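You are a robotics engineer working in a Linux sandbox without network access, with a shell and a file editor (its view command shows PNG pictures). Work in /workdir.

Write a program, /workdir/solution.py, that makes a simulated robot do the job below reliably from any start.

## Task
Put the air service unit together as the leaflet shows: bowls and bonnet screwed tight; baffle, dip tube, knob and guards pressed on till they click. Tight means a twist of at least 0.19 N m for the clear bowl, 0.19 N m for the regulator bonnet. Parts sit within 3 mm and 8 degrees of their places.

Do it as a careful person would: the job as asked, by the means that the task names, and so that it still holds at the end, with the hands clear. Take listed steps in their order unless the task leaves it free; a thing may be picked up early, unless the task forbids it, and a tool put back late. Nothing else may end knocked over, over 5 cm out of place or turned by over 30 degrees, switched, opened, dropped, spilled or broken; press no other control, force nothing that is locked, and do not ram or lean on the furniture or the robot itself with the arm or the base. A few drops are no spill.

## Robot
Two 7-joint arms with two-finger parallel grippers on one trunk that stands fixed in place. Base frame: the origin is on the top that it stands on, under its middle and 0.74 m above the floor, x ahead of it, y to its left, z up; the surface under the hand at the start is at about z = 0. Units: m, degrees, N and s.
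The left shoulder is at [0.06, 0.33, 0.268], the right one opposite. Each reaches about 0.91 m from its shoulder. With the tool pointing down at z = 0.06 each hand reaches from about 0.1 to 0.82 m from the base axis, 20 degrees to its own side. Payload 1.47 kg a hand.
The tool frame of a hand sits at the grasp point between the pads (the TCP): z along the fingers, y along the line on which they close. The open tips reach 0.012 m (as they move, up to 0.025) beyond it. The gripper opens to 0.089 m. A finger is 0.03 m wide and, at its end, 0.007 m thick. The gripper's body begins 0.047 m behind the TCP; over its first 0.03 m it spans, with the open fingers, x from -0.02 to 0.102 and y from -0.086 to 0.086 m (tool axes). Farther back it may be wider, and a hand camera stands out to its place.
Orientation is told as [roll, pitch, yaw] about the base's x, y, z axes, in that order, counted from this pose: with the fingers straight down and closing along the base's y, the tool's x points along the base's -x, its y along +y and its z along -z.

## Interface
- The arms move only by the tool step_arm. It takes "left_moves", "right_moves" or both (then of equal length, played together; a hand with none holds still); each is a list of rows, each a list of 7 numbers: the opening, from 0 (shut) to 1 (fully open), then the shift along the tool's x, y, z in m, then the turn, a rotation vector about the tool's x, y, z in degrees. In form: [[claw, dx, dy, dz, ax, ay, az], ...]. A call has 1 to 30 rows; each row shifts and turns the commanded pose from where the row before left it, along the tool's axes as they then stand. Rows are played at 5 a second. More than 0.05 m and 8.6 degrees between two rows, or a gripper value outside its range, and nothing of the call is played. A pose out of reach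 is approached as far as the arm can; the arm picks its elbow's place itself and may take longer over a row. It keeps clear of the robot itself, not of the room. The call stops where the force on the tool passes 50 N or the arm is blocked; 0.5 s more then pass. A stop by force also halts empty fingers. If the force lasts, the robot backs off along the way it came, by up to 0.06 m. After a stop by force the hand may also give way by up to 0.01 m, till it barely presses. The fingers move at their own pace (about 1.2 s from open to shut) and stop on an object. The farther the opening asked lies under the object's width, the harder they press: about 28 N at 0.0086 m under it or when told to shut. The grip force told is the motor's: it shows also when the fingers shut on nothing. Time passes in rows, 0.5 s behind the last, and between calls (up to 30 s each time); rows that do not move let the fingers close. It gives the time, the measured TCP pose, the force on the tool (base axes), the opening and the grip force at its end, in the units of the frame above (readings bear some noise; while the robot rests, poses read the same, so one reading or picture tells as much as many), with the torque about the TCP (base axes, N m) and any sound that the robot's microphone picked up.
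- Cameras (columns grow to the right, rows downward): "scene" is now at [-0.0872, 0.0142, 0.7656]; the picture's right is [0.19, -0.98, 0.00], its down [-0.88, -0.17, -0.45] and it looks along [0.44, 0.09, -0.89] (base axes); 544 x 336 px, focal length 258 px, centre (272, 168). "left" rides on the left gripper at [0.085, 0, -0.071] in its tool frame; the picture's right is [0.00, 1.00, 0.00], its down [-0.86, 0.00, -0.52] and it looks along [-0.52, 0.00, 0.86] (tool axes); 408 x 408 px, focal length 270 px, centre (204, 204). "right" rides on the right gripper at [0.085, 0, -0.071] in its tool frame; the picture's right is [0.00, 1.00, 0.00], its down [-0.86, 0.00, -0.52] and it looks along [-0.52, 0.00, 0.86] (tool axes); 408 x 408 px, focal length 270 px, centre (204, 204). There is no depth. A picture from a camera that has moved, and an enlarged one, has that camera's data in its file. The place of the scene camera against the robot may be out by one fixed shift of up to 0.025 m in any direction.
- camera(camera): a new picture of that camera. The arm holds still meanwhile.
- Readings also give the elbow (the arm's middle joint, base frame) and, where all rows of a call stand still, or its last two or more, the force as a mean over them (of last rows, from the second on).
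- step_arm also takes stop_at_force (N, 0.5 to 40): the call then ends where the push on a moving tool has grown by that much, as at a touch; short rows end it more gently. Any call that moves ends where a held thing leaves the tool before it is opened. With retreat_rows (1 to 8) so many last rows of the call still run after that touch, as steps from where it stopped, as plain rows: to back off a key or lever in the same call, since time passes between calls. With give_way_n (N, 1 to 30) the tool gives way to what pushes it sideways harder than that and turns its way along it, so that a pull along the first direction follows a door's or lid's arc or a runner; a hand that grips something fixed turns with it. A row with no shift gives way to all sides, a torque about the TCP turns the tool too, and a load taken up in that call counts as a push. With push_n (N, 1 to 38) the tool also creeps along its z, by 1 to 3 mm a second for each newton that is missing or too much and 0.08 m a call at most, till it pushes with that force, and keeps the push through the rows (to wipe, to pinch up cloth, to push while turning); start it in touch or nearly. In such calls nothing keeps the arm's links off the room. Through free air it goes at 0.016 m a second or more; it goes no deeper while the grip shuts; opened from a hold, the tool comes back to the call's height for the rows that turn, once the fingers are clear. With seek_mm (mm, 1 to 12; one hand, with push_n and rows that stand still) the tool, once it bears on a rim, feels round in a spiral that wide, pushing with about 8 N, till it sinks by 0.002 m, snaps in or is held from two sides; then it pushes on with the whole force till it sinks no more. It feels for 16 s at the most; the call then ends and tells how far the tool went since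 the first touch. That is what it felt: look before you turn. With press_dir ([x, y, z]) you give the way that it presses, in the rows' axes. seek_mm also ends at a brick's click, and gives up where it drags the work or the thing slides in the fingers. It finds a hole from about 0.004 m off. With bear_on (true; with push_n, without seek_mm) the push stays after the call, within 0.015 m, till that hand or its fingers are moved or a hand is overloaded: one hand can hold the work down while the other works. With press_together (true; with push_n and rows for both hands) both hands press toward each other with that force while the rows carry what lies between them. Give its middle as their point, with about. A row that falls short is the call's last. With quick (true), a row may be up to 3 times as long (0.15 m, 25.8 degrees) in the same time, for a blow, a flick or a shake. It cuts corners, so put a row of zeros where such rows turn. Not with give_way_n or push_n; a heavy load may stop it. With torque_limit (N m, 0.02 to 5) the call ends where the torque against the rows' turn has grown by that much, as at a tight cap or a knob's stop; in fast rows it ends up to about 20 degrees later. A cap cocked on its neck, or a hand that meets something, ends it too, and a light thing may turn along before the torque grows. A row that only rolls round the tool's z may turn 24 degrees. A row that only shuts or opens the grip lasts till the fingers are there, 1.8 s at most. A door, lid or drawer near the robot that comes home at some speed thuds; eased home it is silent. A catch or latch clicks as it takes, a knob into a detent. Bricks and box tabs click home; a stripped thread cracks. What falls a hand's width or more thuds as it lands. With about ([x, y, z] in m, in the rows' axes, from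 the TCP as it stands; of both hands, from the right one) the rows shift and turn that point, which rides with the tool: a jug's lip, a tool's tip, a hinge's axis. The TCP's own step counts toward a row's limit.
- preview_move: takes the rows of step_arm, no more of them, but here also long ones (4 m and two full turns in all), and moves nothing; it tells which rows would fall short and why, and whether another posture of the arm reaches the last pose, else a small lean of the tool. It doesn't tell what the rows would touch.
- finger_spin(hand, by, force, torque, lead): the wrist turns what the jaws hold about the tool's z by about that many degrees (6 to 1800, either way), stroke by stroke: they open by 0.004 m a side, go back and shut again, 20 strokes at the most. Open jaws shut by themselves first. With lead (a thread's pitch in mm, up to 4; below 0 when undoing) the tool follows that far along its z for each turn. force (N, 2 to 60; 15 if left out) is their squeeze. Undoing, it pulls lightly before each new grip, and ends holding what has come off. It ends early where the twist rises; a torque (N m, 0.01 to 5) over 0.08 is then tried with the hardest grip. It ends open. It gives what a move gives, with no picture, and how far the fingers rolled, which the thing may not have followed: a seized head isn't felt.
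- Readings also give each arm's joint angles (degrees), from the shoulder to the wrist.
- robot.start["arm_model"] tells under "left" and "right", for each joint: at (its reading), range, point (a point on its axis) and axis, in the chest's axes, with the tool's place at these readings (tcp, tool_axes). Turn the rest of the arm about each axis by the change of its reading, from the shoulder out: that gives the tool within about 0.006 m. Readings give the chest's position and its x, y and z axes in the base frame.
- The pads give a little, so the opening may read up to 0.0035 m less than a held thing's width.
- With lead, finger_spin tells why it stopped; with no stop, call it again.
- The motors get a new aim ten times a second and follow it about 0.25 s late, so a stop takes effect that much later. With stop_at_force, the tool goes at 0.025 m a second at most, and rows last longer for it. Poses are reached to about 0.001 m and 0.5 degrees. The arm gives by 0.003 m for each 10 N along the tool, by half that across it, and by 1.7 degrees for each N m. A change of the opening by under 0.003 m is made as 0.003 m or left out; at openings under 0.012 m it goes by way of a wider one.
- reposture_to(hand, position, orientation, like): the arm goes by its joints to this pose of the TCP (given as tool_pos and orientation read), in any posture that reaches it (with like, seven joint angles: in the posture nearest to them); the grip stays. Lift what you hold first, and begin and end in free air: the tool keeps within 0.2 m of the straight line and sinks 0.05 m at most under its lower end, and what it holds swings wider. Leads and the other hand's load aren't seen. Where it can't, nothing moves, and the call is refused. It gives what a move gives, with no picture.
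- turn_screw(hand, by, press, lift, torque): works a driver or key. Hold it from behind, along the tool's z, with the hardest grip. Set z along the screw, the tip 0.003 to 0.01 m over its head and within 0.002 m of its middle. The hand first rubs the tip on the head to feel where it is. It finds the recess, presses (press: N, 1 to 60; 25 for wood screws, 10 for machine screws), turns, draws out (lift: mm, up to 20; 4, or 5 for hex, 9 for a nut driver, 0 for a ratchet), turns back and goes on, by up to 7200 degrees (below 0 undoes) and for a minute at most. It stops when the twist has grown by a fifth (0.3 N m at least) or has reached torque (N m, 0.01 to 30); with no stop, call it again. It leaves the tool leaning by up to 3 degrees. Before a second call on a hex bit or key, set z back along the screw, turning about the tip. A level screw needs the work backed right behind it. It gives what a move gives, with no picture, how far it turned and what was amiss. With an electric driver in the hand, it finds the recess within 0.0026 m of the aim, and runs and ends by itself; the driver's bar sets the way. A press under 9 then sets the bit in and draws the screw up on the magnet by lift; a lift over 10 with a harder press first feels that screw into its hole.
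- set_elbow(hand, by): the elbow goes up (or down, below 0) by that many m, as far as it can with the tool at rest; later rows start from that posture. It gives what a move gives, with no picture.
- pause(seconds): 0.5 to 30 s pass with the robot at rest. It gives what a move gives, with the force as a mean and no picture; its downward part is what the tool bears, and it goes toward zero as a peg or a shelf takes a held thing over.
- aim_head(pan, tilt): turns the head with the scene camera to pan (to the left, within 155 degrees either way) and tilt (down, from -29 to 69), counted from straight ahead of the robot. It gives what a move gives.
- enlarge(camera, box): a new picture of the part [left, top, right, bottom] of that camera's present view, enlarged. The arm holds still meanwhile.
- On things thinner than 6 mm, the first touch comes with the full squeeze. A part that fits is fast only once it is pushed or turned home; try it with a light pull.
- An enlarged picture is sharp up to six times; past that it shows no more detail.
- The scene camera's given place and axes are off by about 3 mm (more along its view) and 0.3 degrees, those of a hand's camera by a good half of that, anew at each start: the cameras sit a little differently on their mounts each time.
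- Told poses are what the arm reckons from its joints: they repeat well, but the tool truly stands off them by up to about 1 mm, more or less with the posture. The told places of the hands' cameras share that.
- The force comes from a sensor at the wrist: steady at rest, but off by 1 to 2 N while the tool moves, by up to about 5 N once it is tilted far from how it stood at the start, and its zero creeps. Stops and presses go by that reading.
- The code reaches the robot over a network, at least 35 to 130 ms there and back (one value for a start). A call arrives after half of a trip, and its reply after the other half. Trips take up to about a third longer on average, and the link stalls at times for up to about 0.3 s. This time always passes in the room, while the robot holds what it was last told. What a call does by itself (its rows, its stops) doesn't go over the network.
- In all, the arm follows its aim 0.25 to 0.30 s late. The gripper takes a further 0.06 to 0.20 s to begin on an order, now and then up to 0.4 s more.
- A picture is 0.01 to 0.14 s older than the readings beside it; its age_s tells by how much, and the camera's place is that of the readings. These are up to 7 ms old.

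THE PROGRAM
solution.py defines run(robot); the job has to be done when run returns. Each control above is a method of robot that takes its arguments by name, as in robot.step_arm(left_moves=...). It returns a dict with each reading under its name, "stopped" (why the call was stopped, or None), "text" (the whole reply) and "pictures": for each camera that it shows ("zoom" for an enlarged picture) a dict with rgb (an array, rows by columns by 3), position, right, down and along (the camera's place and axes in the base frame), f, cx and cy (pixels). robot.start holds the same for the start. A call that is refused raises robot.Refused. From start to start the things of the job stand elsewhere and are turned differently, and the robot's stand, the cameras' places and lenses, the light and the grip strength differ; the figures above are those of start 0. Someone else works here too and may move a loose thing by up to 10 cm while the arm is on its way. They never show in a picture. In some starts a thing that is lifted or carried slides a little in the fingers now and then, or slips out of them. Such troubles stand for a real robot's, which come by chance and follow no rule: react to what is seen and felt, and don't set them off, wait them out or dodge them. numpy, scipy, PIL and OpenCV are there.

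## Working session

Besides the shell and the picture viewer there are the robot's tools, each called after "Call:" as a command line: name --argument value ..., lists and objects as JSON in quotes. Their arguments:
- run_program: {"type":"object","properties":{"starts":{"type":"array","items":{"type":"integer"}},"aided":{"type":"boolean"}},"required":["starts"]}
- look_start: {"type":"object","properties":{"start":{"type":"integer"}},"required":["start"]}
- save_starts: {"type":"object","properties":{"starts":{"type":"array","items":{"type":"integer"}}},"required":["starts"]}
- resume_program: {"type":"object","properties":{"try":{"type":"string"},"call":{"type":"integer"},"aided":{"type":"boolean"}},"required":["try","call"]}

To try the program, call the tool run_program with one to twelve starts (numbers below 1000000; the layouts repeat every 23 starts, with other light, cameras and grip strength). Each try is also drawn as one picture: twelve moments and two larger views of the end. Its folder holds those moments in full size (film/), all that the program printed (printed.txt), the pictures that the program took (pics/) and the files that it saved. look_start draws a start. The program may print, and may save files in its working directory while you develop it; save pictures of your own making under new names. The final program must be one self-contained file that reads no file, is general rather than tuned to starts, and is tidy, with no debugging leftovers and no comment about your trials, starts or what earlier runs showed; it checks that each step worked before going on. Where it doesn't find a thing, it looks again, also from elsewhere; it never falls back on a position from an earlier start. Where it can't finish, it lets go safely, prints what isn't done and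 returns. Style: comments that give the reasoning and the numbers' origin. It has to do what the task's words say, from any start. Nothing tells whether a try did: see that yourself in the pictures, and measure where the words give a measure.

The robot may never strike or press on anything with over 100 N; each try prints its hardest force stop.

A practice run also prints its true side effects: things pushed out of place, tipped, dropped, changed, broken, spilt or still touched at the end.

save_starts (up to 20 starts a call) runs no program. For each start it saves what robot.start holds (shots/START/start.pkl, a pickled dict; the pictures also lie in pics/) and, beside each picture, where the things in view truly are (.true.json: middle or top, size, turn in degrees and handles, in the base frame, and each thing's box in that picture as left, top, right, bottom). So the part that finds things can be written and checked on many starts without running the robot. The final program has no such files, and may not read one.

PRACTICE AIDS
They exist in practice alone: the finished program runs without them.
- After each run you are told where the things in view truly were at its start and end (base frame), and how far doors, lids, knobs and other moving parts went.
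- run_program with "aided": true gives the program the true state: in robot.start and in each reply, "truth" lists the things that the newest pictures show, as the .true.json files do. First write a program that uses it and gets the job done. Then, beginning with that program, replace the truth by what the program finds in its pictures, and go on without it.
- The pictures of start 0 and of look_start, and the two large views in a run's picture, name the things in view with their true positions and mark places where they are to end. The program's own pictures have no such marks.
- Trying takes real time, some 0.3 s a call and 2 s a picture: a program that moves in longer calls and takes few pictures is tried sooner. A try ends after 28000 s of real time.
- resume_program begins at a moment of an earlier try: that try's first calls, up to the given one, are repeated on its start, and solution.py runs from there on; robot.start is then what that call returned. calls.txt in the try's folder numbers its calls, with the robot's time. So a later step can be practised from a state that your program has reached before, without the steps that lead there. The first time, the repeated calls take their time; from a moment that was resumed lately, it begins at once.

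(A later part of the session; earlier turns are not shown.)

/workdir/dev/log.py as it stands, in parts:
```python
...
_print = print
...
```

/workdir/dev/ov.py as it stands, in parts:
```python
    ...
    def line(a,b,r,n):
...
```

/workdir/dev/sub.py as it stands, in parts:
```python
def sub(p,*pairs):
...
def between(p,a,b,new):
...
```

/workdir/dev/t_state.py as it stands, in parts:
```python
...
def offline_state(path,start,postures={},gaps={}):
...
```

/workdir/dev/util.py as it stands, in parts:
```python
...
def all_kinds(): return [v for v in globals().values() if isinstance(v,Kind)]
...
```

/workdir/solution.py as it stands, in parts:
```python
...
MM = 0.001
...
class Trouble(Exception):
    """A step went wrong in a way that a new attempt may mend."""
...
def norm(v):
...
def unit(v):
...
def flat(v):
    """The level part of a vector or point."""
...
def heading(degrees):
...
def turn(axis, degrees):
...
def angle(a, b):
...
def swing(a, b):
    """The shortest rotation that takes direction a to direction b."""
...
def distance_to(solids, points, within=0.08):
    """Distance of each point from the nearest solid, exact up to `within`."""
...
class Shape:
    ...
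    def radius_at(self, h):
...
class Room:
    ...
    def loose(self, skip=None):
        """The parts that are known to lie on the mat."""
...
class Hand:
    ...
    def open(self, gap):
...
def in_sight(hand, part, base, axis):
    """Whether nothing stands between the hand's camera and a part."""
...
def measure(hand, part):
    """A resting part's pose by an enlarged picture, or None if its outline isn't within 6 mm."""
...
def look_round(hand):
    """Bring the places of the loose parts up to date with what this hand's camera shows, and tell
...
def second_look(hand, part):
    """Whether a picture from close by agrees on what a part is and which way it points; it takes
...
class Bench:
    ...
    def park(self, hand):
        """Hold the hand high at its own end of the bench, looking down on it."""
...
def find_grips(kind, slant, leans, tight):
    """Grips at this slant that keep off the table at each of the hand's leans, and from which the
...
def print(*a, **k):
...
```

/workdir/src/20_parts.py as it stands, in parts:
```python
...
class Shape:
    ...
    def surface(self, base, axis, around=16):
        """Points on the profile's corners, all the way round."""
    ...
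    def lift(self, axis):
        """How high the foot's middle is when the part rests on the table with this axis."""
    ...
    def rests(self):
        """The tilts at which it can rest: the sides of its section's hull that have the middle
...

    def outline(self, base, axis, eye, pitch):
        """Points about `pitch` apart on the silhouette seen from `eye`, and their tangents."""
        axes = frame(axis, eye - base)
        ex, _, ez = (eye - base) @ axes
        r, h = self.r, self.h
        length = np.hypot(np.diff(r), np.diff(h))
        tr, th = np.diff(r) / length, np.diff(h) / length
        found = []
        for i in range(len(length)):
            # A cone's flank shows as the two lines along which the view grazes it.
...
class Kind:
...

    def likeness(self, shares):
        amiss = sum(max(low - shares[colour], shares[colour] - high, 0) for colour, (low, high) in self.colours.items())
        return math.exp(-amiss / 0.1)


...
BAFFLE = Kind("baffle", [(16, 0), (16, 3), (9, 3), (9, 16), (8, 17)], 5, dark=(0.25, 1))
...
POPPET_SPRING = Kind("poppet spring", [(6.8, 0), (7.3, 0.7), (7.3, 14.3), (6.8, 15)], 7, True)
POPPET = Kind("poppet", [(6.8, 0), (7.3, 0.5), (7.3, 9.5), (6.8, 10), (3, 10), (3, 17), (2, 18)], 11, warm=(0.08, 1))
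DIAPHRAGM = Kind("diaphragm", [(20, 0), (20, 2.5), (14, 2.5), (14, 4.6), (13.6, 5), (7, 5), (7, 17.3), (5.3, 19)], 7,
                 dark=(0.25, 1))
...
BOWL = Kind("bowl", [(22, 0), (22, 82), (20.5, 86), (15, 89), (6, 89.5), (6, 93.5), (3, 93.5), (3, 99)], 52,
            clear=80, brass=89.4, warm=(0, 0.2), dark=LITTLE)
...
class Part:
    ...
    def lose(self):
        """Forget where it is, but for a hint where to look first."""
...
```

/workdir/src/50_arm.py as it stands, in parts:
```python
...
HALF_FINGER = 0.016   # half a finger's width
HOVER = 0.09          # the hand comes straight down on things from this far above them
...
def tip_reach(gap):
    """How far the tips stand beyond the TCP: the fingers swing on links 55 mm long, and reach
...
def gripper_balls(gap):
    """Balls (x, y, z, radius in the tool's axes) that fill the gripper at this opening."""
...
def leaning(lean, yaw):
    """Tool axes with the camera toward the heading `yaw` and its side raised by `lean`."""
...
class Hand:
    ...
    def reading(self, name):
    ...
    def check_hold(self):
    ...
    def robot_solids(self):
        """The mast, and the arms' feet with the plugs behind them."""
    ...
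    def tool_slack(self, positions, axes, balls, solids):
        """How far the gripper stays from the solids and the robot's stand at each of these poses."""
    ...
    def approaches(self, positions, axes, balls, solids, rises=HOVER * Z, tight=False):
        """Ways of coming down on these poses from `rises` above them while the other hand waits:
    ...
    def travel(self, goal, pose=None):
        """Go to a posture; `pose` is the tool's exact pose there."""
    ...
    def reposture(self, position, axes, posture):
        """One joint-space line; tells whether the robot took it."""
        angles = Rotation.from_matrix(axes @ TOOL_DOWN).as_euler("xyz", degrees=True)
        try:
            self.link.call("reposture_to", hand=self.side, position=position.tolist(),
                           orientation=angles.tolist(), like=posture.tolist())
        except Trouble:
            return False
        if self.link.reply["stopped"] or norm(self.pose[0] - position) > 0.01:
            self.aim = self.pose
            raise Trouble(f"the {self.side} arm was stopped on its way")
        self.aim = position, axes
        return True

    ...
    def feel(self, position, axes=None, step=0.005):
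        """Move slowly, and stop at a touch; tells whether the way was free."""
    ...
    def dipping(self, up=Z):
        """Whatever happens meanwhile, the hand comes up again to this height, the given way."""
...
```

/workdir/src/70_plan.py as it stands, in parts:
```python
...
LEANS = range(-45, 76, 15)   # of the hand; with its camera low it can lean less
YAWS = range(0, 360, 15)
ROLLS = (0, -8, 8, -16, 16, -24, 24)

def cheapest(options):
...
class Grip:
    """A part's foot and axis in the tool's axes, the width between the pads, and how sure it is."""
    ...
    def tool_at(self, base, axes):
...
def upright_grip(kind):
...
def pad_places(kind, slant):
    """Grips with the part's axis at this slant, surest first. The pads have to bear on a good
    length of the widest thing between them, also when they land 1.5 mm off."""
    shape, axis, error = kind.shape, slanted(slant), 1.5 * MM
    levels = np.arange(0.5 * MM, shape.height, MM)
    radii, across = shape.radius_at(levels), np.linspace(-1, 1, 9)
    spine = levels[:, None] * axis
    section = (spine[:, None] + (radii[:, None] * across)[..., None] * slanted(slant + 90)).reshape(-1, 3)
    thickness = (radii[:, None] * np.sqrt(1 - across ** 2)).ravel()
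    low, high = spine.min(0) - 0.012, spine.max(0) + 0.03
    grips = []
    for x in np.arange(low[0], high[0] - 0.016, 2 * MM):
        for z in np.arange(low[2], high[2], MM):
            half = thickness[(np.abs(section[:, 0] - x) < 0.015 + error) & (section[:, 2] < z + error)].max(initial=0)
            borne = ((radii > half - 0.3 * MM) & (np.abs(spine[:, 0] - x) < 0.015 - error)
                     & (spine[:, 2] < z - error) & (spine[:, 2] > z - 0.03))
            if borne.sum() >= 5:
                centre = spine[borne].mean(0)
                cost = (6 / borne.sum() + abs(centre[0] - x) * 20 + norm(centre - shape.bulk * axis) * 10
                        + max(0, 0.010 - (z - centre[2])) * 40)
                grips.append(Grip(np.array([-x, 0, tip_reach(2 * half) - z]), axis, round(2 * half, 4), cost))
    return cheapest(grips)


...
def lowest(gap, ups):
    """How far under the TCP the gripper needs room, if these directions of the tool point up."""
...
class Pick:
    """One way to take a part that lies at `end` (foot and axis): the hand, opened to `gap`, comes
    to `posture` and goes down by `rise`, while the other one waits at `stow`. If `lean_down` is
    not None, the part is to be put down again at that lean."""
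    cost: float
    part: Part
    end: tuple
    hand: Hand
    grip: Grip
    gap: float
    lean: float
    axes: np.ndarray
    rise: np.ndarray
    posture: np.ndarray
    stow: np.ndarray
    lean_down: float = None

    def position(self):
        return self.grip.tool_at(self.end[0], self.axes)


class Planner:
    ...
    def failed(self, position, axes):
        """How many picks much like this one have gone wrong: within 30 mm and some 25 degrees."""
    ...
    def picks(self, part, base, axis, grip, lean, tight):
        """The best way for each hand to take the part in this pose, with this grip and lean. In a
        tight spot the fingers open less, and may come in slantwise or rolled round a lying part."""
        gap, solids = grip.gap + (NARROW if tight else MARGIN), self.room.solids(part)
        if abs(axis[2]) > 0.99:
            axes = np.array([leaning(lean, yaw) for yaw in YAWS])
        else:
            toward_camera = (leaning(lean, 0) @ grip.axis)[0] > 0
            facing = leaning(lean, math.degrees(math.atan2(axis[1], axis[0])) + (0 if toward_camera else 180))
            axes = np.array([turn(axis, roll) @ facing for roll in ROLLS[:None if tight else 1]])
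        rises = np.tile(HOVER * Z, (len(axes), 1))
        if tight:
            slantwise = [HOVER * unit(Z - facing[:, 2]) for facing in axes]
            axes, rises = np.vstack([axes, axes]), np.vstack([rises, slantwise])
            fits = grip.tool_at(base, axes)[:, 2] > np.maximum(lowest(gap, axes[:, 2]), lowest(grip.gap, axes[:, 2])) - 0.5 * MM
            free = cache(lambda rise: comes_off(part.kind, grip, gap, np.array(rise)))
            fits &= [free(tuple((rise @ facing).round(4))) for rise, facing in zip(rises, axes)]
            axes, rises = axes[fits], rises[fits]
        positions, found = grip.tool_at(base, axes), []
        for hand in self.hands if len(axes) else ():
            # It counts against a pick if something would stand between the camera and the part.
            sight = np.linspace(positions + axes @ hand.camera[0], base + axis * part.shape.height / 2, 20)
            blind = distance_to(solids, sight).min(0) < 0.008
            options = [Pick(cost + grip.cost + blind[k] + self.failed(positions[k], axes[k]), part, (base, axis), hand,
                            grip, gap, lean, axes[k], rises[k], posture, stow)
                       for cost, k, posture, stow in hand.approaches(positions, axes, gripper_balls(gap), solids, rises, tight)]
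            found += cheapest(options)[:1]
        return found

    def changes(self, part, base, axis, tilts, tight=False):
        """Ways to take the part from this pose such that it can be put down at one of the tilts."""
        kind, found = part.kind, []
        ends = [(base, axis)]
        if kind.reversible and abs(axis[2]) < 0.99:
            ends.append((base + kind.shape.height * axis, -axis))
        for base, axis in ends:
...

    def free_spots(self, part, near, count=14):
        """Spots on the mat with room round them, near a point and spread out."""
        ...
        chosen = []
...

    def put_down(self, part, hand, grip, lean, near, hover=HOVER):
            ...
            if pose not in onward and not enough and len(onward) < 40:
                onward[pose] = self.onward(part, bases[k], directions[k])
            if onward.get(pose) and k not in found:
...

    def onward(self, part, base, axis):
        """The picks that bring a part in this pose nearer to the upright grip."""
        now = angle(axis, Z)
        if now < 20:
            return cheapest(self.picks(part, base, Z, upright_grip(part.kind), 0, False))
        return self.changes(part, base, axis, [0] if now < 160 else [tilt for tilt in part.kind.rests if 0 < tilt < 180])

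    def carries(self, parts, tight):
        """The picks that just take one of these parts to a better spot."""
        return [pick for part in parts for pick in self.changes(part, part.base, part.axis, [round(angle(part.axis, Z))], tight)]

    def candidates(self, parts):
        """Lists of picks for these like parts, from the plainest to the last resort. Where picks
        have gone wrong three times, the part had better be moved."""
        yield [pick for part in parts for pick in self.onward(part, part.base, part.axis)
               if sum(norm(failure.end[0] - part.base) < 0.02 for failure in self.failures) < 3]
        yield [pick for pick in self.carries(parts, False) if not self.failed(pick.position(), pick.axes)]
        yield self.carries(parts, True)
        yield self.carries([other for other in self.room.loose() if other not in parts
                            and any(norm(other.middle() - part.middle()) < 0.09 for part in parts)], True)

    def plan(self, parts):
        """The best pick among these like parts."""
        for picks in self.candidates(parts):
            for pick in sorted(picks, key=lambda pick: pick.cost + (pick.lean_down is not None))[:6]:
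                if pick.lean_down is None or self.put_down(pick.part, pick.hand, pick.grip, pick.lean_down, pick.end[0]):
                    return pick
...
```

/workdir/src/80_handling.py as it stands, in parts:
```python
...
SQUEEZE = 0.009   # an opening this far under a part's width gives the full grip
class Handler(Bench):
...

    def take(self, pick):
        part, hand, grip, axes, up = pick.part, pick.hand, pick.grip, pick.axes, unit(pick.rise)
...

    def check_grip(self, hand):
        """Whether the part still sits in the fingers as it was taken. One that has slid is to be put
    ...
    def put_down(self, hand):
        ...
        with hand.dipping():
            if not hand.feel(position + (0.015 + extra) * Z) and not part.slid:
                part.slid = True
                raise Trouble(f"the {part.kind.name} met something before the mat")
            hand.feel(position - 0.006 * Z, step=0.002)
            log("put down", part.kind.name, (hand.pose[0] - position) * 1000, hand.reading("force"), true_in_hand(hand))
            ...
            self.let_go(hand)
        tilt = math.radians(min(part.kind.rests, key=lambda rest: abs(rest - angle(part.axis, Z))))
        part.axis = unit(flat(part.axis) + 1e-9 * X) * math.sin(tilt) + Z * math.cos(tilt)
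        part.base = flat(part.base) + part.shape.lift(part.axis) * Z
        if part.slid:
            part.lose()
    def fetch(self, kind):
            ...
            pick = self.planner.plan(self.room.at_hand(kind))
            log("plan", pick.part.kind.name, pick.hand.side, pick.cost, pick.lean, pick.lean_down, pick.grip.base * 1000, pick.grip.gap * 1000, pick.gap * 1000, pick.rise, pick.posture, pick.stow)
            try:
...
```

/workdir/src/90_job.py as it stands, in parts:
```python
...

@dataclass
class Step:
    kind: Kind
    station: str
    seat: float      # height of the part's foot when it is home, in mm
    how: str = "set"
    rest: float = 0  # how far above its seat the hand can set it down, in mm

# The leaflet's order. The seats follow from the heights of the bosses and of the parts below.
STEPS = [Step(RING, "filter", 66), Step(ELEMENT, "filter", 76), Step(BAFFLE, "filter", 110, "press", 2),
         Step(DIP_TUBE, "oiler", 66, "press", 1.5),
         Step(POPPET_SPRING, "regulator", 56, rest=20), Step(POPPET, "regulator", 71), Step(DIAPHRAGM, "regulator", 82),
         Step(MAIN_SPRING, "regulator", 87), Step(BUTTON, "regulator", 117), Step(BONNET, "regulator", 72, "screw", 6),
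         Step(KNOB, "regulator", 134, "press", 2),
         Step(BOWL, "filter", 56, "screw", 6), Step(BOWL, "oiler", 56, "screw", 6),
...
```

```bash
cd /workdir && cat dev/e14.py; ls runs | tail -15; cat runs/028*/log.txt | cut -c1-260 | head -50; ls runs/029_start11/state* runs/029_start18/state* | tr '\n' ' '
```

```text
def run(robot):
    import re
    f = Fitter(robot); f.find_unit()
    for h in f.hands: f.park(h)
    L, R = f.hands; foot = flat(R.chain.points[0]); out = heading(25); kind = POPPET_SPRING; shown = 0
    for h, lean, yaws in ((L, -30, (0, 30, 60)), (L, -45, (0, 30, 60)), (L, 0, (115, 165)), (L, 45, (180, 210, 240)), (L, 60, (180, 205, 230)), (L, 75, (205, 230)), (R, -30, (25,)), (R, -45, (25, 60)), (R, 45, (165, 205)), (R, 60, (180, 205)), (R, 75, (205,))):
        gs = [upright_grip(kind)] if lean == 0 else find_grips(kind, lean, (lean, lean))
        if not gs: log('no grip', lean); continue
        g = gs[0]; gap = g.gap + 0.010
        for yaw in yaws:
            ax = leaning(lean, yaw); pos = g.tool_at(foot + 0.145 * out, ax)
            try:
                f.park(h.other); h.open(gap); h.go([pos + HOVER * Z], [ax], least=0.008)
            except Trouble as t: log(h.side, lean, yaw, 'cannot', t); continue
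            rows = [[gap / FULL_GAP, *(ax.T @ -Z * HOVER), 0, 0, 0]] + [[gap / FULL_GAP, *(ax.T @ -out * 0.003), 0, 0, 0]] * 28
            r = robot.preview_move(**{h.side + '_moves': rows})
            if shown < 2: log({k: v for k, v in r.items() if k != 'pictures'}); shown += 1
            m = re.search(r'row (\d+): ([^;]*);', r['text']); n = int(m.group(1)) if m else 30
            p = pos - out * 0.003 * (n - 1.5); q, good = h.chain.solve(p[None], ax[None], h.posture[None]); balls = gripper_balls(gap)
            c = carried(balls, p[None], ax[None])[0]; o = R.body(q[0] if h is R else None, with_tool=False)
            d = np.linalg.norm(c[:, None] - o[0][None, :13], axis=2) - balls[:, 3:] - o[1][:13]; i, j = np.unravel_index(d.argmin(), d.shape)
            log(h.side, lean, yaw, 'row', n, m and m.group(2), 'r %.3f' % (0.145 - 0.003 * (n - 1.5)), 'foot', (distance_to(h.robot_solids(), c) - balls[:, 3]).min() * 1000, 'column', d.min() * 1000, balls[i], j, 'arm_slack', h.arm_slack(q, balls) * 1000, q[0].round())
027_start14
027_start5
027_start7
027_start8
028_start10
029_start0
029_start10
029_start11
029_start14
029_start15
029_start16
029_start17
029_start18
029_start5
029_start9
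#1 unit 0.8585 [0.3485, 0.0261, -0.0033] [1.0, 0.0, 0.0] 0.9840 [0.184, -0.002, 0.0] [1.0, 0.0, 0.0] 0.4335
#4 left -30 0 cannot the left hand can't get where it should
#6 {'stopped': None, 'text': "left hand would fall short: row 19, 20, 21, 22, 23, 24, 25, 26, 27, 28, 29 (row 19: the arm would meet the robot's body; short by 0.005 m and 0.0 degrees; no clear posture reaches the last pose from here)", 'left hand would fall s
#6 left -30 30 row 19 the arm would meet the robot's body r 0.092 foot 4.1890 column 17.1996 [-0.013, -0.0158, 0.0226, 0.004] 0 arm_slack [8.6] [74.0, 41.0, 1.0, 95.0, 43.0, 44.0, 72.0]
#7 {'stopped': None, 'text': "left hand would fall short: row 17, 18, 19, 20, 21, 22, 23, 24, 25, 26, 27, 28, 29 (row 17: the arm would meet the robot's body; short by 0.006 m and 0.0 degrees; no clear posture reaches the last pose from here)", 'left hand woul
#7 left -30 60 row 17 the arm would meet the robot's body r 0.098 foot 4.7889 column 18.0363 [-0.013, -0.0158, 0.0226, 0.004] 0 arm_slack [9.21] [81.0, 36.0, -1.0, 107.0, 58.0, 23.0, 89.0]
#7 no grip -45
#9 left 0 115 row 1 the arm would meet the robot's body r 0.146 foot 43.0000 column 25.7050 [0.0, -0.0569, -0.0481, 0.012] 1 arm_slack [13.71] [51.0, 47.0, 34.0, 90.0, -32.0, 53.0, -149.0]
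#9 left 0 165 cannot the left hand can't get where it should
#11 left 45 180 row 18 the arm would meet the robot's body r 0.095 foot 10.3273 column 18.4868 [0.013, -0.0158, 0.0226, 0.004] 0 arm_slack [11.43] [47.0, 66.0, 36.0, 66.0, 10.0, 72.0, -115.0]
#12 left 45 210 row 21 the arm would meet the robot's body r 0.086 foot 7.1786 column 14.4339 [0.013, 0.0158, 0.0226, 0.004] 0 arm_slack [2.43] [72.0, 44.0, -2.0, 95.0, 63.0, 53.0, -125.0]
#13 left 45 240 row 18 the arm would meet the robot's body r 0.095 foot 9.0737 column 17.3984 [0.013, 0.0158, 0.0226, 0.004] 0 arm_slack [5.4] [76.0, 36.0, 1.0, 110.0, 92.0, 29.0, -127.0]
#14 left 60 180 row 18 the arm would meet the robot's body r 0.095 foot 13.4658 column 20.7392 [0.013, -0.0158, 0.0226, 0.004] 0 arm_slack [18.87] [63.0, 74.0, -1.0, 47.0, 51.0, 95.0, -130.0]
#15 left 60 205 row 20 the arm would meet the robot's body r 0.089 foot 13.9720 column 21.2554 [0.013, 0.0158, 0.0226, 0.004] 0 arm_slack [9.26] [65.0, 52.0, -1.0, 87.0, 70.0, 69.0, -136.0]
#16 left 60 230 row 19 the arm would meet the robot's body r 0.092 foot 10.9933 column 17.7849 [0.013, 0.0158, 0.0226, 0.004] 0 arm_slack [5.78] [69.0, 41.0, -1.0, 108.0, 97.0, 51.0, -143.0]
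#16 no grip 75
#20 right -30 25 row 18 the arm would meet the robot's body r 0.095 foot 7.7594 column 21.6431 [-0.013, 0.0158, 0.0226, 0.004] 0 arm_slack [9.64] [25.0, -23.0, 0.0, 177.0, 0.0, 55.0, -0.0]
#20 no grip -45
#21 right 45 165 row 17 the arm would meet the robot's body r 0.098 foot 11.2159 column 20.1426 [0.013, -0.0158, 0.0226, 0.004] 0 arm_slack [14.26] [67.0, -8.0, -70.0, 166.0, 4.0, 60.0, -168.0]
#22 right 45 205 row 20 the arm would meet the robot's body r 0.089 foot 10.5668 column 17.4389 [0.094, 0.0, -0.081, 0.021] 3 arm_slack [5.44] [93.0, -6.0, -70.0, 165.0, -6.0, 63.0, -175.0]
#24 right 60 180 row 17 the arm would meet the robot's body r 0.098 foot 15.9541 column 23.6970 [0.013, -0.0158, 0.0226, 0.004] 0 arm_slack [21.83] [-77.0, 64.0, 69.0, 148.0, -39.0, 90.0, -129.0]
#26 right 60 205 row 20 the arm would meet the robot's body r 0.089 foot 13.9720 column 21.2554 [0.013, -0.0158, 0.0226, 0.004] 0 arm_slack [9.26] [-59.0, 62.0, 70.0, 148.0, -42.0, 95.0, -134.0]
#26 no grip 75
runs/029_start11/state059.pkl runs/029_start11/state126.pkl runs/029_start11/state134.pkl runs/029_start11/state169.pkl runs/029_start11/state176.pkl runs/029_start11/state191.pkl runs/029_start11/state207.pkl runs/029_start11/state261.pkl runs/029_start11/state275.pkl runs/029_start11/state278.pkl runs/029_start11/state281.pkl runs/029_start11/state284.pkl runs/029_start11/state287.pkl runs/029_start11/state290.pkl runs/029_start11/state293.pkl runs/029_start11/state296.pkl runs/029_start11/state299.pkl runs/029_start11/state302.pkl runs/029_start11/state305.pkl runs/029_start11/state308.pkl runs/029_start11/state311.pkl runs/029_start11/state314.pkl runs/029_start11/state317.pkl runs/029_start11/state320.pkl runs/029_start11/state323.pkl runs/029_start11/state326.pkl runs/029_start11/state329.pkl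 runs/029_start18/state059.pkl runs/029_start18/state118.pkl runs/029_start18/state126.pkl runs/029_start18/state141.pkl runs/029_start18/state148.pkl runs/029_start18/state182.pkl runs/029_start18/state197.pkl runs/029_start18/state252.pkl runs/029_start18/state266.pkl runs/029_start18/state282.pkl runs/029_start18/state288.pkl runs/029_start18/state302.pkl runs/029_start18/state308.pkl runs/029_start18/state322.pkl runs/029_start18/state330.pkl runs/029_start18/state344.pkl runs/029_start18/state350.pkl runs/029_start18/state366.pkl runs/029_start18/state372.pkl runs/029_start18/state406.pkl runs/029_start18/state419.pkl runs/029_start18/state435.pkl runs/029_start18/state451.pkl runs/029_start18/state487.pkl runs/029_start18/state501.pkl runs/029_start18/state505.pkl runs/029_start18/state508.pkl runs/029_start18/state511.pkl runs/029_start18/state514.pkl runs/029_start18/state517.pkl runs/029_start18/state520.pkl runs/029_start18/state523.pkl runs/029_start18/state526.pkl runs/029_start18/state529.pkl runs/029_start18/state532.pkl runs/029_start18/state535.pkl runs/029_start18/state538.pkl runs/029_start18/state541.pkl runs/029_start18/state544.pkl runs/029_start18/state547.pkl runs/029_start18/state550.pkl runs/029_start18/state553.pkl runs/029_start18/state556.pkl 
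```

```bash
cd /workdir && cat > tmp/rests.py <<'EOF'
exec(open('/workdir/solution.py').read()); exec(open('/workdir/dev/util.py').read())
log=lambda *a:None
for k in all_kinds():
    s=k.name+' rests %s tip %.0f: '%(k.rests,math.degrees(math.atan2(k.shape.radius_at(0.8*MM),k.shape.bulk)))
    for now in k.rests:
        best=0
        for lean in range(-45,80,5):
            for lean_down in range(-45,80,5):
                d=abs(lean-lean_down)
                if d<=best or d>max(now,0): continue
                # turn toward upright
                slant=lean+now if lean_down>lean else lean-now
                if find_grips(k,slant,(lean,lean_down),False): best=d; how=(lean,lean_down)
        if now: s+=' %d: turns %d %s;'%(now,best,how if best else '')
    print(s,flush=True)
EOF
time python3 tmp/rests.py
```

```text
swirl ring rests [0, 90] tip 74:  90: turns 85 (-30, 55);
filter element rests [0, 90] tip 37:  90: turns 90 (-40, 50);
baffle rests [0, 118, 180] tip 68:  118: turns 0 ; 180: turns 0 ;
dip tube rests [0, 94, 180] tip 23:  94: turns 90 (-40, 50); 180: turns 115 (75, -40);
poppet spring rests [0, 90] tip 44:  90: turns 80 (60, -20);
poppet rests [0, 90, 180] tip 50:  90: turns 65 (-5, 60); 180: turns 80 (-20, 60);
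diaphragm rests [0, 131, 180] tip 76:  131: turns 0 ; 180: turns 0 ;
main spring rests [0, 90] tip 29:  90: turns 90 (-40, 50);
spring button rests [0, 90, 180] tip 67:  90: turns 80 (-20, 60); 180: turns 80 (60, -20);
bonnet rests [0, 99] tip 42:  99: turns 95 (-45, 50);
knob rests [0, 90, 180] tip 60:  90: turns 90 (-40, 50); 180: turns 105 (-40, 65);
bowl rests [0, 90] tip 26:  90: turns 90 (-45, 45);
guard rests [0, 90] tip 39:  90: turns 90 (-45, 45);
real	0m9.795s
user	0m9.722s
sys	0m0.106s
```

```bash
cd /workdir && cp -r src tmp/src_029 && cat > tmp/ed.py <<'EOF'
exec(open('/workdir/dev/sub.py').read())
sub('20_parts.py',
("""    def outline(self, base, axis, eye, pitch):
""","""    def tipping(self, rest):
        \"\"\"How many degrees it can be tilted on from this rest before it tips over.\"\"\"
        axes = [turn(Y, tilt) @ Z for tilt in range(rest + 1, 183)]
        return int(np.argmax(np.diff([self.lift(axis) + self.bulk * axis[2] for axis in axes]) < 0)) + 1

    def outline(self, base, axis, eye, pitch):
"""),
("""    def likeness(self, shares):
""","""    def settled(self, base, axis):
        \"\"\"The pose that it drops into when it is let go at one of its rests or a little past it.\"\"\"
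        tilt = math.radians(max(rest for rest in self.rests if rest < angle(axis, Z) + 4))
        axis = unit(flat(axis) + 1e-9 * X) * math.sin(tilt) + Z * math.cos(tilt)
        return flat(base) + self.shape.lift(axis) * Z, axis

    def likeness(self, shares):
"""))
sub('70_plan.py',
("ROLLS = (0, -8, 8, -16, 16, -24, 24)","ROLLS = range(-32, 33, 8)"),
("""            if borne.sum() >= 5:
""","""            if borne.sum() >= min(5, (radii > half - 0.3 * MM).sum()):   # 5 mm, or all of a thin rim
"""),
("""@dataclass
class Pick:
    \"\"\"One way to take a part that lies at `end` (foot and axis): the hand, opened to `gap`, comes
    to `posture` and goes down by `rise`, while the other one waits at `stow`. If `lean_down` is
    not None, the part is to be put down again at that lean.\"\"\"
""","""@cache
def turnings(kind, now, raising, tight):
    \"\"\"Ways to take a part that rests at the tilt `now` and put it down again, either as it lay or
    nearer to upright: (cost, lean, lean at the putting down, grip). Close over the mat the hand
    can't lean far enough to stand a small part up. Let go within two thirds of the way to its
    tipping point, the part drops into its rest by itself.\"\"\"
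    landings, found = {now: 0}, []
    if raising:
        tipping = {rest: kind.shape.tipping(rest) for rest in kind.rests if rest < now}
        landings = {rest + past: 2 * past / tipping[rest] + 2 * (rest > 0)
                    for rest in tipping for past in range(0, 2 * tipping[rest] // 3 + 1, 4)}
    for lean in LEANS:
        for sense in (1, -1) if now else (1,):
            ways = []
            for tilt, cost in landings.items():
                down = lean + sense * (now - tilt)
                grips = find_grips(kind, lean + sense * now, (lean, down), tight) if -50 < down < 80 else []
                ways += [(cost + (lean ** 2 + down ** 2) / 6000, down, grips)] * bool(grips)
            for cost, down, grips in sorted(ways, key=lambda way: way[0] + way[2][0].cost)[:1]:
                found += [(cost, lean, down, grip) for grip in grips]
    return found


@dataclass
class Pick:
    \"\"\"One way to take a part that lies at `end` (foot and axis): the hand, opened to `gap`, comes
    to `posture` and goes down by `rise`, while the other one waits at `stow`. If `lean_down` is
    not None, the part is to be put down again at that lean. If `sweep` is not None, the shut
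    fingers come down beside the part and only push it that far.\"\"\"
"""),
("""    lean_down: float = None

""","""    lean_down: float = None
    sweep: np.ndarray = None

"""),
("for roll in ROLLS[:None if tight else 1]])","for roll in (ROLLS if tight else [0])])"),
)
between('70_plan.py',"    def changes(self, part, base, axis, tilts, tight=False):","    def free_spots(",'''    def changes(self, part, base, axis, raising, tight=False):
        """Ways to take the part from this pose and put it down elsewhere, raised or as it lay."""
        kind, ends, found = part.kind, [(base, axis)], []
        if kind.reversible and abs(axis[2]) < 0.99:
            ends.append((base + kind.shape.height * axis, -axis))
        for base, axis in ends:
            for cost, lean, lean_down, grip in turnings(kind, round(angle(axis, Z)), raising, tight):
                for pick in self.picks(part, base, axis, grip, lean, tight):
                    pick.cost, pick.lean_down = pick.cost + cost, lean_down
                    found.append(pick)
        return cheapest(found)

    def sweeps(self, part):
        """Ways to push the part into the open. The narrow side of the shut fingers does it, since
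        they can then lean away to either side with their tips still on the part's middle line."""
        solids, balls, found = self.room.solids(part), gripper_balls(0), []
        around = solids + self.hands[0].robot_solids()
        skin, middle = part.shape.surface(part.base, part.axis).reshape(-1, 3), flat(part.middle())
        least = min(distance_to(around, skin).min(), 0.004) - 0.0015
        for yaw in YAWS:
            way = heading(yaw)
            lengths = np.arange(0.02, 0.21, 0.02)
            space = distance_to(around, skin + lengths[:, None, None] * way).min(1)
            gains = np.where(np.minimum.accumulate(space) > least, np.minimum(space, 0.05) * 60 - lengths * 8, -9)
            if gains.max() < 0:
                continue
            sweep = lengths[gains.argmax()] * way
            axes = np.array([turn(way, roll) @ leaning(0, yaw + back) for roll in range(-45, 46, 15) for back in (0, 180)])
            positions = middle + (((skin - middle) @ way).min() - HALF_FINGER - 0.007) * way - tip_reach(0) * axes[:, :, 2]
            positions[:, 2] = lowest(0, axes[:, 2]) + MM
            rises = np.array([HOVER * unit(Z - facing[:, 2]) for facing in axes])
            for hand in self.hands:
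                clear = np.all([hand.tool_slack(positions + share * sweep, axes, balls, solids) > 0
                                for share in np.linspace(0, 1, 12)], 0)
                ways = hand.approaches(positions[clear], axes[clear], balls, solids, rises[clear], True)
                ends = [k for _, k, _, _ in hand.approaches(positions[clear] + sweep, axes[clear], balls, solids, rises[clear], True)]
                for cost, k, posture, stow in ways:
                    position, facing, rise = positions[clear][k], axes[clear][k], rises[clear][k]
                    grip = Grip((part.base - position) @ facing, part.axis @ facing, 0)
                    found += [Pick(cost - gains.max() + self.failed(position, facing), part, (part.base, part.axis), hand,
                                   grip, 0, 0, facing, rise, posture, stow, sweep=sweep)] * (k in ends)
        return found

''')
between('70_plan.py',"    def onward(self, part, base, axis):","    def plan(self, parts):",'''    def onward(self, part, base, axis):
        """The picks that bring a part in this pose nearer to the upright grip."""
        if axis[2] > 0.99:
            return cheapest(self.picks(part, base, Z, upright_grip(part.kind), 0, False))
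        return self.changes(part, base, axis, True)

    def carries(self, parts, tight):
        """The untried picks that just take one of these parts to a better spot."""
        return [pick for part in parts for pick in self.changes(part, part.base, part.axis, False, tight)
                if not self.failed(pick.position(), pick.axes)]

    def candidates(self, parts):
        """Lists of picks for these like parts, from the plainest to the last resort. The more picks
        have gone wrong on a spot, the sooner the part is moved from it by other means."""
        def tried_less_than(times):
            return [part for part in parts if sum(norm(pick.end[0] - part.base) < 0.02 for pick in self.failures) < times]

        yield [pick for part in tried_less_than(3) for pick in self.onward(part, part.base, part.axis)]
        yield self.carries(tried_less_than(5), False)
        yield self.carries(tried_less_than(2), True)
        yield [pick for part in parts for pick in self.sweeps(part)]
        yield self.carries([other for other in self.room.loose() if other not in parts
                            and any(norm(other.middle() - part.middle()) < 0.12 for part in parts)], True)
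        yield [pick for part in parts for pick in self.changes(part, part.base, part.axis, False, True)]

''')
sub('70_plan.py',("onward[pose] = self.onward(part, bases[k], directions[k])","onward[pose] = self.onward(part, *part.kind.settled(bases[k], directions[k]))"))
between('80_handling.py',"    def take(self, pick):","    def check_grip(self, hand):",'''    def come_down(self, pick):
        """Measure the part, come halfway, measure it again and come all the way."""
        part, hand, grip, axes = pick.part, pick.hand, pick.grip, pick.axes
        for rise in (0.035, 0):
            pose = measure(hand, part) if in_sight(hand, part, part.base, part.axis) else (part.base, part.axis)
            if pose is None:
                raise Surprise
            part.base, part.axis = pose
            if abs(part.axis[2]) < 0.99:
                axes = swing(flat(axes @ grip.axis), flat(part.axis)) @ axes
            if not hand.feel(grip.tool_at(part.base, axes) + rise * unit(pick.rise), axes):
                raise Trouble(f"the hand was held up on its way to the {part.kind.name}")

    def take(self, pick):
        part, hand, grip = pick.part, pick.hand, pick.grip
        if pick.stow is not hand.other.parked:
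            self.park(hand)
            hand.other.parked = pick.stow
        self.park(hand.other)
        hand.open(pick.gap)
        part.base, part.axis = pick.end
        hand.travel(pick.posture, (pick.position() + pick.rise, pick.axes))
        if look_round(hand) or not second_look(hand, part):
            raise Surprise
        with hand.dipping(unit(pick.rise)):
            try:
                self.come_down(pick)
                if pick.sweep is not None:
                    hand.feel(hand.aim[0] + pick.sweep)
                    log("swept", part.kind.name, pick.sweep, hand.pose[0], hand.reading("force"))
                    part.base = part.base + hand.aim[0] - pick.position()
                    return part.lose()
                hand.open(grip.gap - SQUEEZE)
                log("gripped", part.kind.name, hand.gap * 1000, grip.gap * 1000, hand.reading("grip_force"), (hand.pose[0] - hand.aim[0]) * 1000, hand.reading("force"))
                if not -0.005 < hand.gap - grip.gap < 0.002:
                    raise Trouble(f"the fingers did not close on the {part.kind.name} as they should")
            except Trouble:
                part.lose()
                hand.open(pick.gap)
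                raise
            position, axes = hand.pose
            part.grip, part.marks = Grip((part.base - position) @ axes * [1, 0, 1], grip.axis, grip.gap), None
            hand.part, hand.pick, part.hand = part, pick, hand
            self.check_grip(hand)
        self.check_grip(hand)

''')
sub('80_handling.py',
("""            if not hand.feel(position + (0.015 + extra) * Z) and not part.slid:
                part.slid = True
""","""            if not hand.feel(position + (0.015 + extra) * Z) and not part.slid:
                part.slid = True
                hand.check_hold()
"""),
("""        tilt = math.radians(min(part.kind.rests, key=lambda rest: abs(rest - angle(part.axis, Z))))
        part.axis = unit(flat(part.axis) + 1e-9 * X) * math.sin(tilt) + Z * math.cos(tilt)
        part.base = flat(part.base) + part.shape.lift(part.axis) * Z
""","""        part.base, part.axis = part.kind.settled(part.base, part.axis)
"""),
("pick.rise, pick.posture, pick.stow)","pick.rise, pick.sweep, pick.posture, pick.stow)"))
sub('50_arm.py',
("""            self.aim = self.pose
            raise Trouble(f"the {self.side} arm was stopped on its way")""","""            self.aim = self.pose
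            if self.part:
                self.check_hold()
            raise Trouble(f"the {self.side} arm was stopped on its way")"""))
sub('90_job.py',
("""# The leaflet's order. The seats follow from the heights of the bosses and of the parts below.
""","""# The leaflet's order. The seats follow from the heights of the bosses and of the parts below. The
# poppet spring drops into a bore that is too narrow for the fingers, and the diaphragm's soft hub
# passes over the poppet's stem only when it isn't squeezed.
"""),
("""Step(POPPET, "regulator", 71), Step(DIAPHRAGM, "regulator", 82),
""","""Step(POPPET, "regulator", 71),
         Step(DIAPHRAGM, "regulator", 82, rest=3.5),
"""))
EOF
python3 tmp/ed.py && ./build.sh dev/log.py && cat > tmp/rests.py <<'EOF'
exec(open('/workdir/solution.py').read()); exec(open('/workdir/dev/util.py').read())
for k in all_kinds():
    for now in k.rests[1:]:
        t=time.time(); w=sorted(turnings(k,now,True,False),key=lambda w:w[0]+w[3].cost)
        _print(k.name,now,[k.shape.tipping(r) for r in k.rests],'%.1fs'%(time.time()-t),len(w),' '.join('%d>%d(t%d g%.0f c%.1f+%.1f)'%(l,d,now-abs(l-d),g.gap*1000,c,g.cost) for c,l,d,g in w[:4]), '| carry',len(turnings(k,now,False,False)))
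EOF
python3 tmp/rests.py
```

```text
2281 solution.py
swirl ring 90 [76, 14] 0.5s 10 45>-21(t24 g34 c1.0+0.8) -30>44(t16 g34 c0.9+1.0) 30>-40(t20 g34 c0.9+1.0) 60>-6(t24 g34 c1.2+0.8) | carry 18
filter element 90 [36, 54] 0.5s 8 60>-30(t0 g26 c0.8+0.5) -30>60(t0 g26 c0.8+0.6) 45>-41(t4 g26 c0.8+0.6) -15>63(t12 g26 c1.4+0.4) | carry 42
baffle 118 [68, 25, 1] 0.3s 4 -30>56(t32 g32 c1.6+2.5) 45>-29(t44 g32 c1.8+2.4) 60>-22(t36 g32 c1.7+2.4) -15>59(t44 g32 c1.9+2.3) | carry 15
baffle 180 [68, 25, 1] 0.4s 9 -30>32(t118 g32 c2.3+2.2) 30>-32(t118 g32 c2.3+2.2) 45>-17(t118 g32 c2.4+2.2) -15>47(t118 g32 c2.4+2.2) | carry 16
dip tube 94 [22, 77, 1] 0.5s 4 -30>64(t0 g14 c0.8+1.4) 60>-34(t0 g14 c0.8+1.6) 45>-49(t0 g14 c0.7+1.7) -15>75(t4 g14 c1.3+1.2) | carry 32
dip tube 180 [22, 77, 1] 1.3s 19 -45>33(t102 g20 c2.7+0.6) 45>-33(t102 g20 c2.7+0.6) -30>48(t102 g20 c2.7+0.6) 30>-40(t110 g20 c2.8+0.6) | carry 34
poppet spring 90 [42, 48] 0.4s 3 60>-10(t20 g15 c1.6+1.2) 0>62(t28 g15 c2.0+1.0) 45>-17(t28 g15 c1.7+1.5) | carry 14
poppet 90 [53, 25, 1] 0.4s 2 0>58(t32 g15 c1.8+1.2) 60>2(t32 g15 c1.8+1.3) | carry 14
poppet 180 [53, 25, 1] 0.1s 2 -15>59(t106 g15 c3.9+1.2) 60>-14(t106 g15 c3.9+1.3) | carry 14
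diaphragm 131 [76, 28, 1] 0.2s 3 45>-38(t48 g40 c1.8+2.2) 60>-31(t40 g40 c1.8+2.3) -30>57(t44 g40 c1.8+2.3) | carry 16
diaphragm 180 [76, 28, 1] 0.4s 11 -30>19(t131 g40 c2.2+2.1) 30>-19(t131 g40 c2.2+2.1) 15>-34(t131 g40 c2.2+2.1) -15>34(t131 g40 c2.2+2.1) | carry 16
main spring 90 [28, 62] 0.4s 5 -30>60(t0 g21 c0.8+0.8) 60>-30(t0 g21 c0.8+0.8) 45>-41(t4 g21 c0.9+0.8) -15>63(t12 g21 c1.6+0.5) | carry 40
spring button 90 [69, 19, 1] 0.5s 8 -30>24(t36 g26 c1.3+0.8) 30>-24(t36 g26 c1.3+0.9) -15>51(t24 g26 c1.2+1.0) 60>-6(t24 g26 c1.3+0.9) | carry 14
spring button 180 [69, 19, 1] 0.1s 1 60>-22(t98 g26 c3.5+1.5) | carry 14
bonnet 99 [42, 76] 1.1s 15 60>-39(t0 g35 c0.9+0.5) -30>69(t0 g35 c0.9+0.4) 45>-46(t8 g35 c1.1+0.4) 60>-39(t0 g50 c0.9+0.9) | carry 54
knob 90 [60, 27, 1] 0.6s 9 -30>56(t4 g38 c0.8+0.6) 45>-37(t8 g38 c0.8+0.6) 60>-26(t4 g38 c0.8+0.6) 30>-40(t20 g38 c1.1+0.4) | carry 33
knob 180 [60, 27, 1] 0.2s 6 60>-30(t90 g38 c2.8+0.6) -30>60(t90 g38 c2.8+0.7) 45>-41(t94 g38 c2.9+0.6) -15>63(t102 g38 c3.6+0.6) | carry 16
bowl 90 [26, 87] 1.3s 22 45>-45(t0 g44 c0.7+0.2) -30>60(t0 g44 c0.8+0.2) 60>-30(t0 g44 c0.8+0.2) 45>-45(t0 g44 c0.7+0.4) | carry 78
guard 90 [38, 52] 1.0s 19 45>-45(t0 g51 c0.7+0.2) 60>-30(t0 g51 c0.8+0.2) -30>60(t0 g51 c0.8+0.2) 45>-45(t0 g51 c0.7+0.4) | carry 76
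```

```bash
cd /workdir && grep -h "identify" runs/029_start11/log.txt | tail -1; grep -h "identify" runs/029_start18/log.txt | tail -1; cat > tmp/nw.py <<'EOF'
exec(open('/workdir/dev/t_state.py').read())
def trial(path,start,kind,base,axis):
    f=offline_state(path,start); P=f.planner
    part=[p for p in f.room.parts if p.kind is kind and not p.fitted][0]; part.base,part.axis=np.array(base),unit(axis)
    t=time.time()
    for tier,picks in enumerate(P.candidates([part])):
        print(path,'tier',tier,len(picks),'%.1fs'%(time.time()-t)); t=time.time()
        for p in cheapest(picks)[:3]: log('    ',p.part.kind.name,p.hand.side,p.cost,p.lean,p.lean_down,p.gap,p.sweep,'z',p.axes[:,2],'x',p.axes[:,0],p.position(),p.posture.round())
        if tier==3: break
    p=P.plan([part]); log('PLAN',p.hand.side,p.cost,p.lean,p.lean_down,p.sweep,'%.1fs'%(time.time()-t))
trial('029_start10/state149',10,BAFFLE,[0.2375, 0.0418, 0.0155],[-0.6645, 0.5814, -0.4695])
trial('029_start11/state275',11,POPPET_SPRING,[0.046,-0.25,0],Z)
trial('029_start10/state149',10,POPPET_SPRING,[0.14,-0.294,0],Z)
import re
l=[l for l in open('/workdir/runs/029_start18/log.txt') if 'identify' in l][-1]; v=[eval(x) for x in re.findall(r'\[.*?\]',l)]
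trial('029_start18/state505',18,BOWL,v[1],v[2])
EOF
python3 tmp/nw.py
```

```text
#332 identify [0.0474, -0.2502, 0.01] 0.0126 0.0000 0.9270 poppet spring [0.0472, -0.2503, 0.0] [0.0, 0.0, 1.0]
#559 identify [0.362, 0.097, 0.01] 0.0584 0.3372 0.9805 bowl [0.3612, 0.0495, 0.022] [-0.0201, 0.9998, 0.0]
029_start10/state149 tier 0 4 0.4s
     baffle right 4.3522 -15 59 0.0460 None z [0.1948, -0.1704, -0.9659] x [-0.727, 0.636, -0.2588] [0.2278, 0.0503, 0.0308] [72.0, 3.0, 0.0, 132.0, -17.0, 52.0, -55.0]
     baffle right 4.8417 -30 56 0.0460 None z [0.3763, -0.3292, -0.866] x [-0.6518, 0.5703, -0.5] [0.2234, 0.0542, 0.031] [80.0, 10.0, 0.0, 124.0, -28.0, 65.0, -43.0]
     baffle left 5.2251 -15 59 0.0460 None z [0.1948, -0.1704, -0.9659] x [-0.727, 0.636, -0.2588] [0.2278, 0.0503, 0.0308] [60.0, -27.0, 0.0, 167.0, -11.0, 27.0, -151.0]
029_start10/state149 tier 1 14 0.6s
     baffle left 2.1832 0 0 0.0460 None z [0.0, 0.0, -1.0] x [0.7526, -0.6585, 0.0] [0.2371, 0.0422, 0.0295] [58.0, -16.0, 0.0, 153.0, -0.0, 43.0, 17.0]
     baffle right 2.1911 0 0 0.0460 None z [0.0, 0.0, -1.0] x [-0.7526, 0.6585, 0.0] [0.2372, 0.0421, 0.0295] [65.0, -2.0, 0.0, 138.0, 0.0, 43.0, -74.0]
     baffle right 2.2430 0 0 0.0460 None z [0.0, 0.0, -1.0] x [0.7526, -0.6585, 0.0] [0.2371, 0.0422, 0.0295] [65.0, -2.0, 0.0, 138.0, 0.0, 43.0, 106.0]
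029_start10/state149 tier 2 116 6.4s
     baffle left 2.1804 0 0 0.0400 None z [-0.084, -0.0898, -0.9924] x [0.708, -0.7062, 0.004] [0.2383, 0.0435, 0.0294] [54.0, -17.0, 0.0, 154.0, 10.0, 42.0, 1.0]
     baffle right 2.1900 0 0 0.0400 None z [-0.084, -0.0898, -0.9924] x [-0.708, 0.7062, -0.004] [0.2384, 0.0434, 0.0294] [64.0, 3.0, 0.0, 131.0, 3.0, 52.0, -73.0]
     baffle right 2.2430 0 0 0.0400 None z [0.0, 0.0, -1.0] x [0.7526, -0.6585, 0.0] [0.2371, 0.0422, 0.0295] [65.0, -2.0, 0.0, 138.0, 0.0, 43.0, 106.0]
029_start10/state149 tier 3 1195 6.5s
     baffle right -2.7310 0 None 0 [-0.01, -0.0173, 0.0] z [0.0, 0.0, -1.0] x [0.5, 0.866, 0.0] [0.2506, 0.0792, 0.028] [65.0, 5.0, 0.0, 130.0, 0.0, 44.0, 5.0]
     baffle right -2.7307 0 None 0 [-0.0052, 0.0193, 0.0] z [0.0, 0.0, -1.0] x [-0.2588, 0.9659, 0.0] [0.2422, 0.008, 0.028] [62.0, -6.0, 0.0, 144.0, 0.0, 42.0, -43.0]
     baffle right -2.7293 0 None 0 [0.0, 0.02, 0.0] z [0.0, 0.0, -1.0] x [0.0, 1.0, 0.0] [0.2319, 0.0058, 0.028] [63.0, -8.0, 0.0, 145.0, 0.0, 42.0, -27.0]
PLAN right 4.3522 -15 59 None 0.7s
029_start11/state275 tier 0 0 0.0s
029_start11/state275 tier 1 0 0.2s
029_start11/state275 tier 2 0 0.8s
029_start11/state275 tier 3 16 1.0s
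     poppet spring left 1.8083 0 None 0 [0.12, 0.0, 0.0] z [0.0, -0.5, -0.866] x [-1.0, 0.0, -0.0] [0.0157, -0.2375, 0.0268] [55.0, 17.0, 35.0, 131.0, -58.0, 9.0, -39.0]
     poppet spring left 1.8612 0 None 0 [0.12, 0.0, 0.0] z [0.0, -0.5, -0.866] x [-1.0, 0.0, -0.0] [0.0157, -0.2375, 0.0268] [25.0, 35.0, 70.0, 128.0, -83.0, 28.0, -25.0]
     poppet spring left 2.1979 0 None 0 [0.12, 0.0, 0.0] z [0.0, -0.5, -0.866] x [1.0, 0.0, 0.0] [0.0157, -0.2375, 0.0268] [25.0, 35.0, 70.0, 128.0, -83.0, 28.0, 155.0]
PLAN left 1.8083 0 None [0.12, 0.0, 0.0] 1.7s
029_start10/state149 tier 0 0 0.0s
029_start10/state149 tier 1 0 0.0s
029_start10/state149 tier 2 7 1.3s
     poppet spring left 5.5458 45 45 0.0226 None z [-0.6124, -0.3536, -0.7071] x [-0.6124, -0.3536, 0.7071] [0.1514, -0.2874, 0.0306] [69.0, 34.0, 0.0, 96.0, 56.0, 57.0, -117.0]
     poppet spring left 6.0523 60 60 0.0226 None z [-0.866, 0.0, -0.5] x [-0.5, 0.0, 0.866] [0.1568, -0.294, 0.0287] [63.0, 64.0, 0.0, 50.0, 51.0, 99.0, -125.0]
     poppet spring left 6.4386 60 60 0.0226 None z [-0.866, 0.0, -0.5] x [-0.5, 0.0, 0.866] [0.1538, -0.294, 0.0339] [63.0, 63.0, 0.0, 51.0, 51.0, 99.0, -124.0]
029_start10/state149 tier 3 221 2.2s
     poppet spring right -1.5673 0 None 0 [0.0259, -0.0966, 0.0] z [-0.683, -0.183, -0.7071] x [-0.2588, 0.9659, -0.0] [0.1492, -0.2602, 0.024] [23.0, -11.0, 0.0, 154.0, 6.0, 81.0, -85.0]
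     poppet spring left -1.5250 0 None 0 [0.0259, -0.0966, 0.0] z [-0.683, -0.183, -0.7071] x [0.2588, -0.9659, 0.0] [0.1492, -0.2602, 0.024] [63.0, 39.0, 0.0, 89.0, 47.0, 71.0, -35.0]
     poppet spring left -1.5064 0 None 0 [0.0259, -0.0966, 0.0] z [-0.683, -0.183, -0.7071] x [-0.2588, 0.9659, -0.0] [0.1492, -0.2602, 0.024] [63.0, 39.0, 0.0, 89.0, 47.0, 71.0, 145.0]
PLAN left 5.5458 45 45 None 1.9s
029_start18/state505 tier 0 0 1.4s
029_start18/state505 tier 1 0 1.6s
029_start18/state505 tier 2 24 3.7s
     bowl left 2.3122 0 0 0.0520 None z [-0.5298, -0.0107, -0.848] x [0.0201, -0.9998, -0.0] [0.372, 0.0942, 0.0408] [27.0, 18.0, 0.0, 111.0, 15.0, 80.0, -68.0]
     bowl right 2.3490 0 0 0.0520 None z [-0.5298, -0.0107, -0.848] x [-0.0201, 0.9998, -0.0] [0.372, 0.0942, 0.0408] [42.0, 39.0, 0.0, 79.0, 21.0, 87.0, -54.0]
     bowl right 2.4172 0 0 0.0520 None z [-0.5298, -0.0107, -0.848] x [0.0201, -0.9998, -0.0] [0.372, 0.0942, 0.0408] [42.0, 39.0, 0.0, 79.0, 21.0, 87.0, 126.0]
029_start18/state505 tier 3 58 1.6s
     bowl left 0.0998 0 None 0 [-0.0, -0.02, 0.0] z [-0.5, 0.0, -0.866] x [-0.0, -1.0, 0.0] [0.3727, 0.1715, 0.0268] [19.0, 13.0, 0.0, 120.0, 10.0, 76.0, -75.0]
     bowl left 0.1001 0 None 0 [0.0, 0.02, 0.0] z [-0.5, 0.0, -0.866] x [-0.0, -1.0, 0.0] [0.3727, 0.0261, 0.0268] [34.0, 24.0, 0.0, 105.0, 17.0, 78.0, -63.0]
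     bowl right 0.1248 0 None 0 [0.0, 0.02, 0.0] z [-0.5, 0.0, -0.866] x [0.0, 1.0, -0.0] [0.3727, 0.0261, 0.0268] [38.0, 29.0, 0.0, 96.0, 18.0, 79.0, -59.0]
PLAN left 2.3122 0 0 None 5.9s
```

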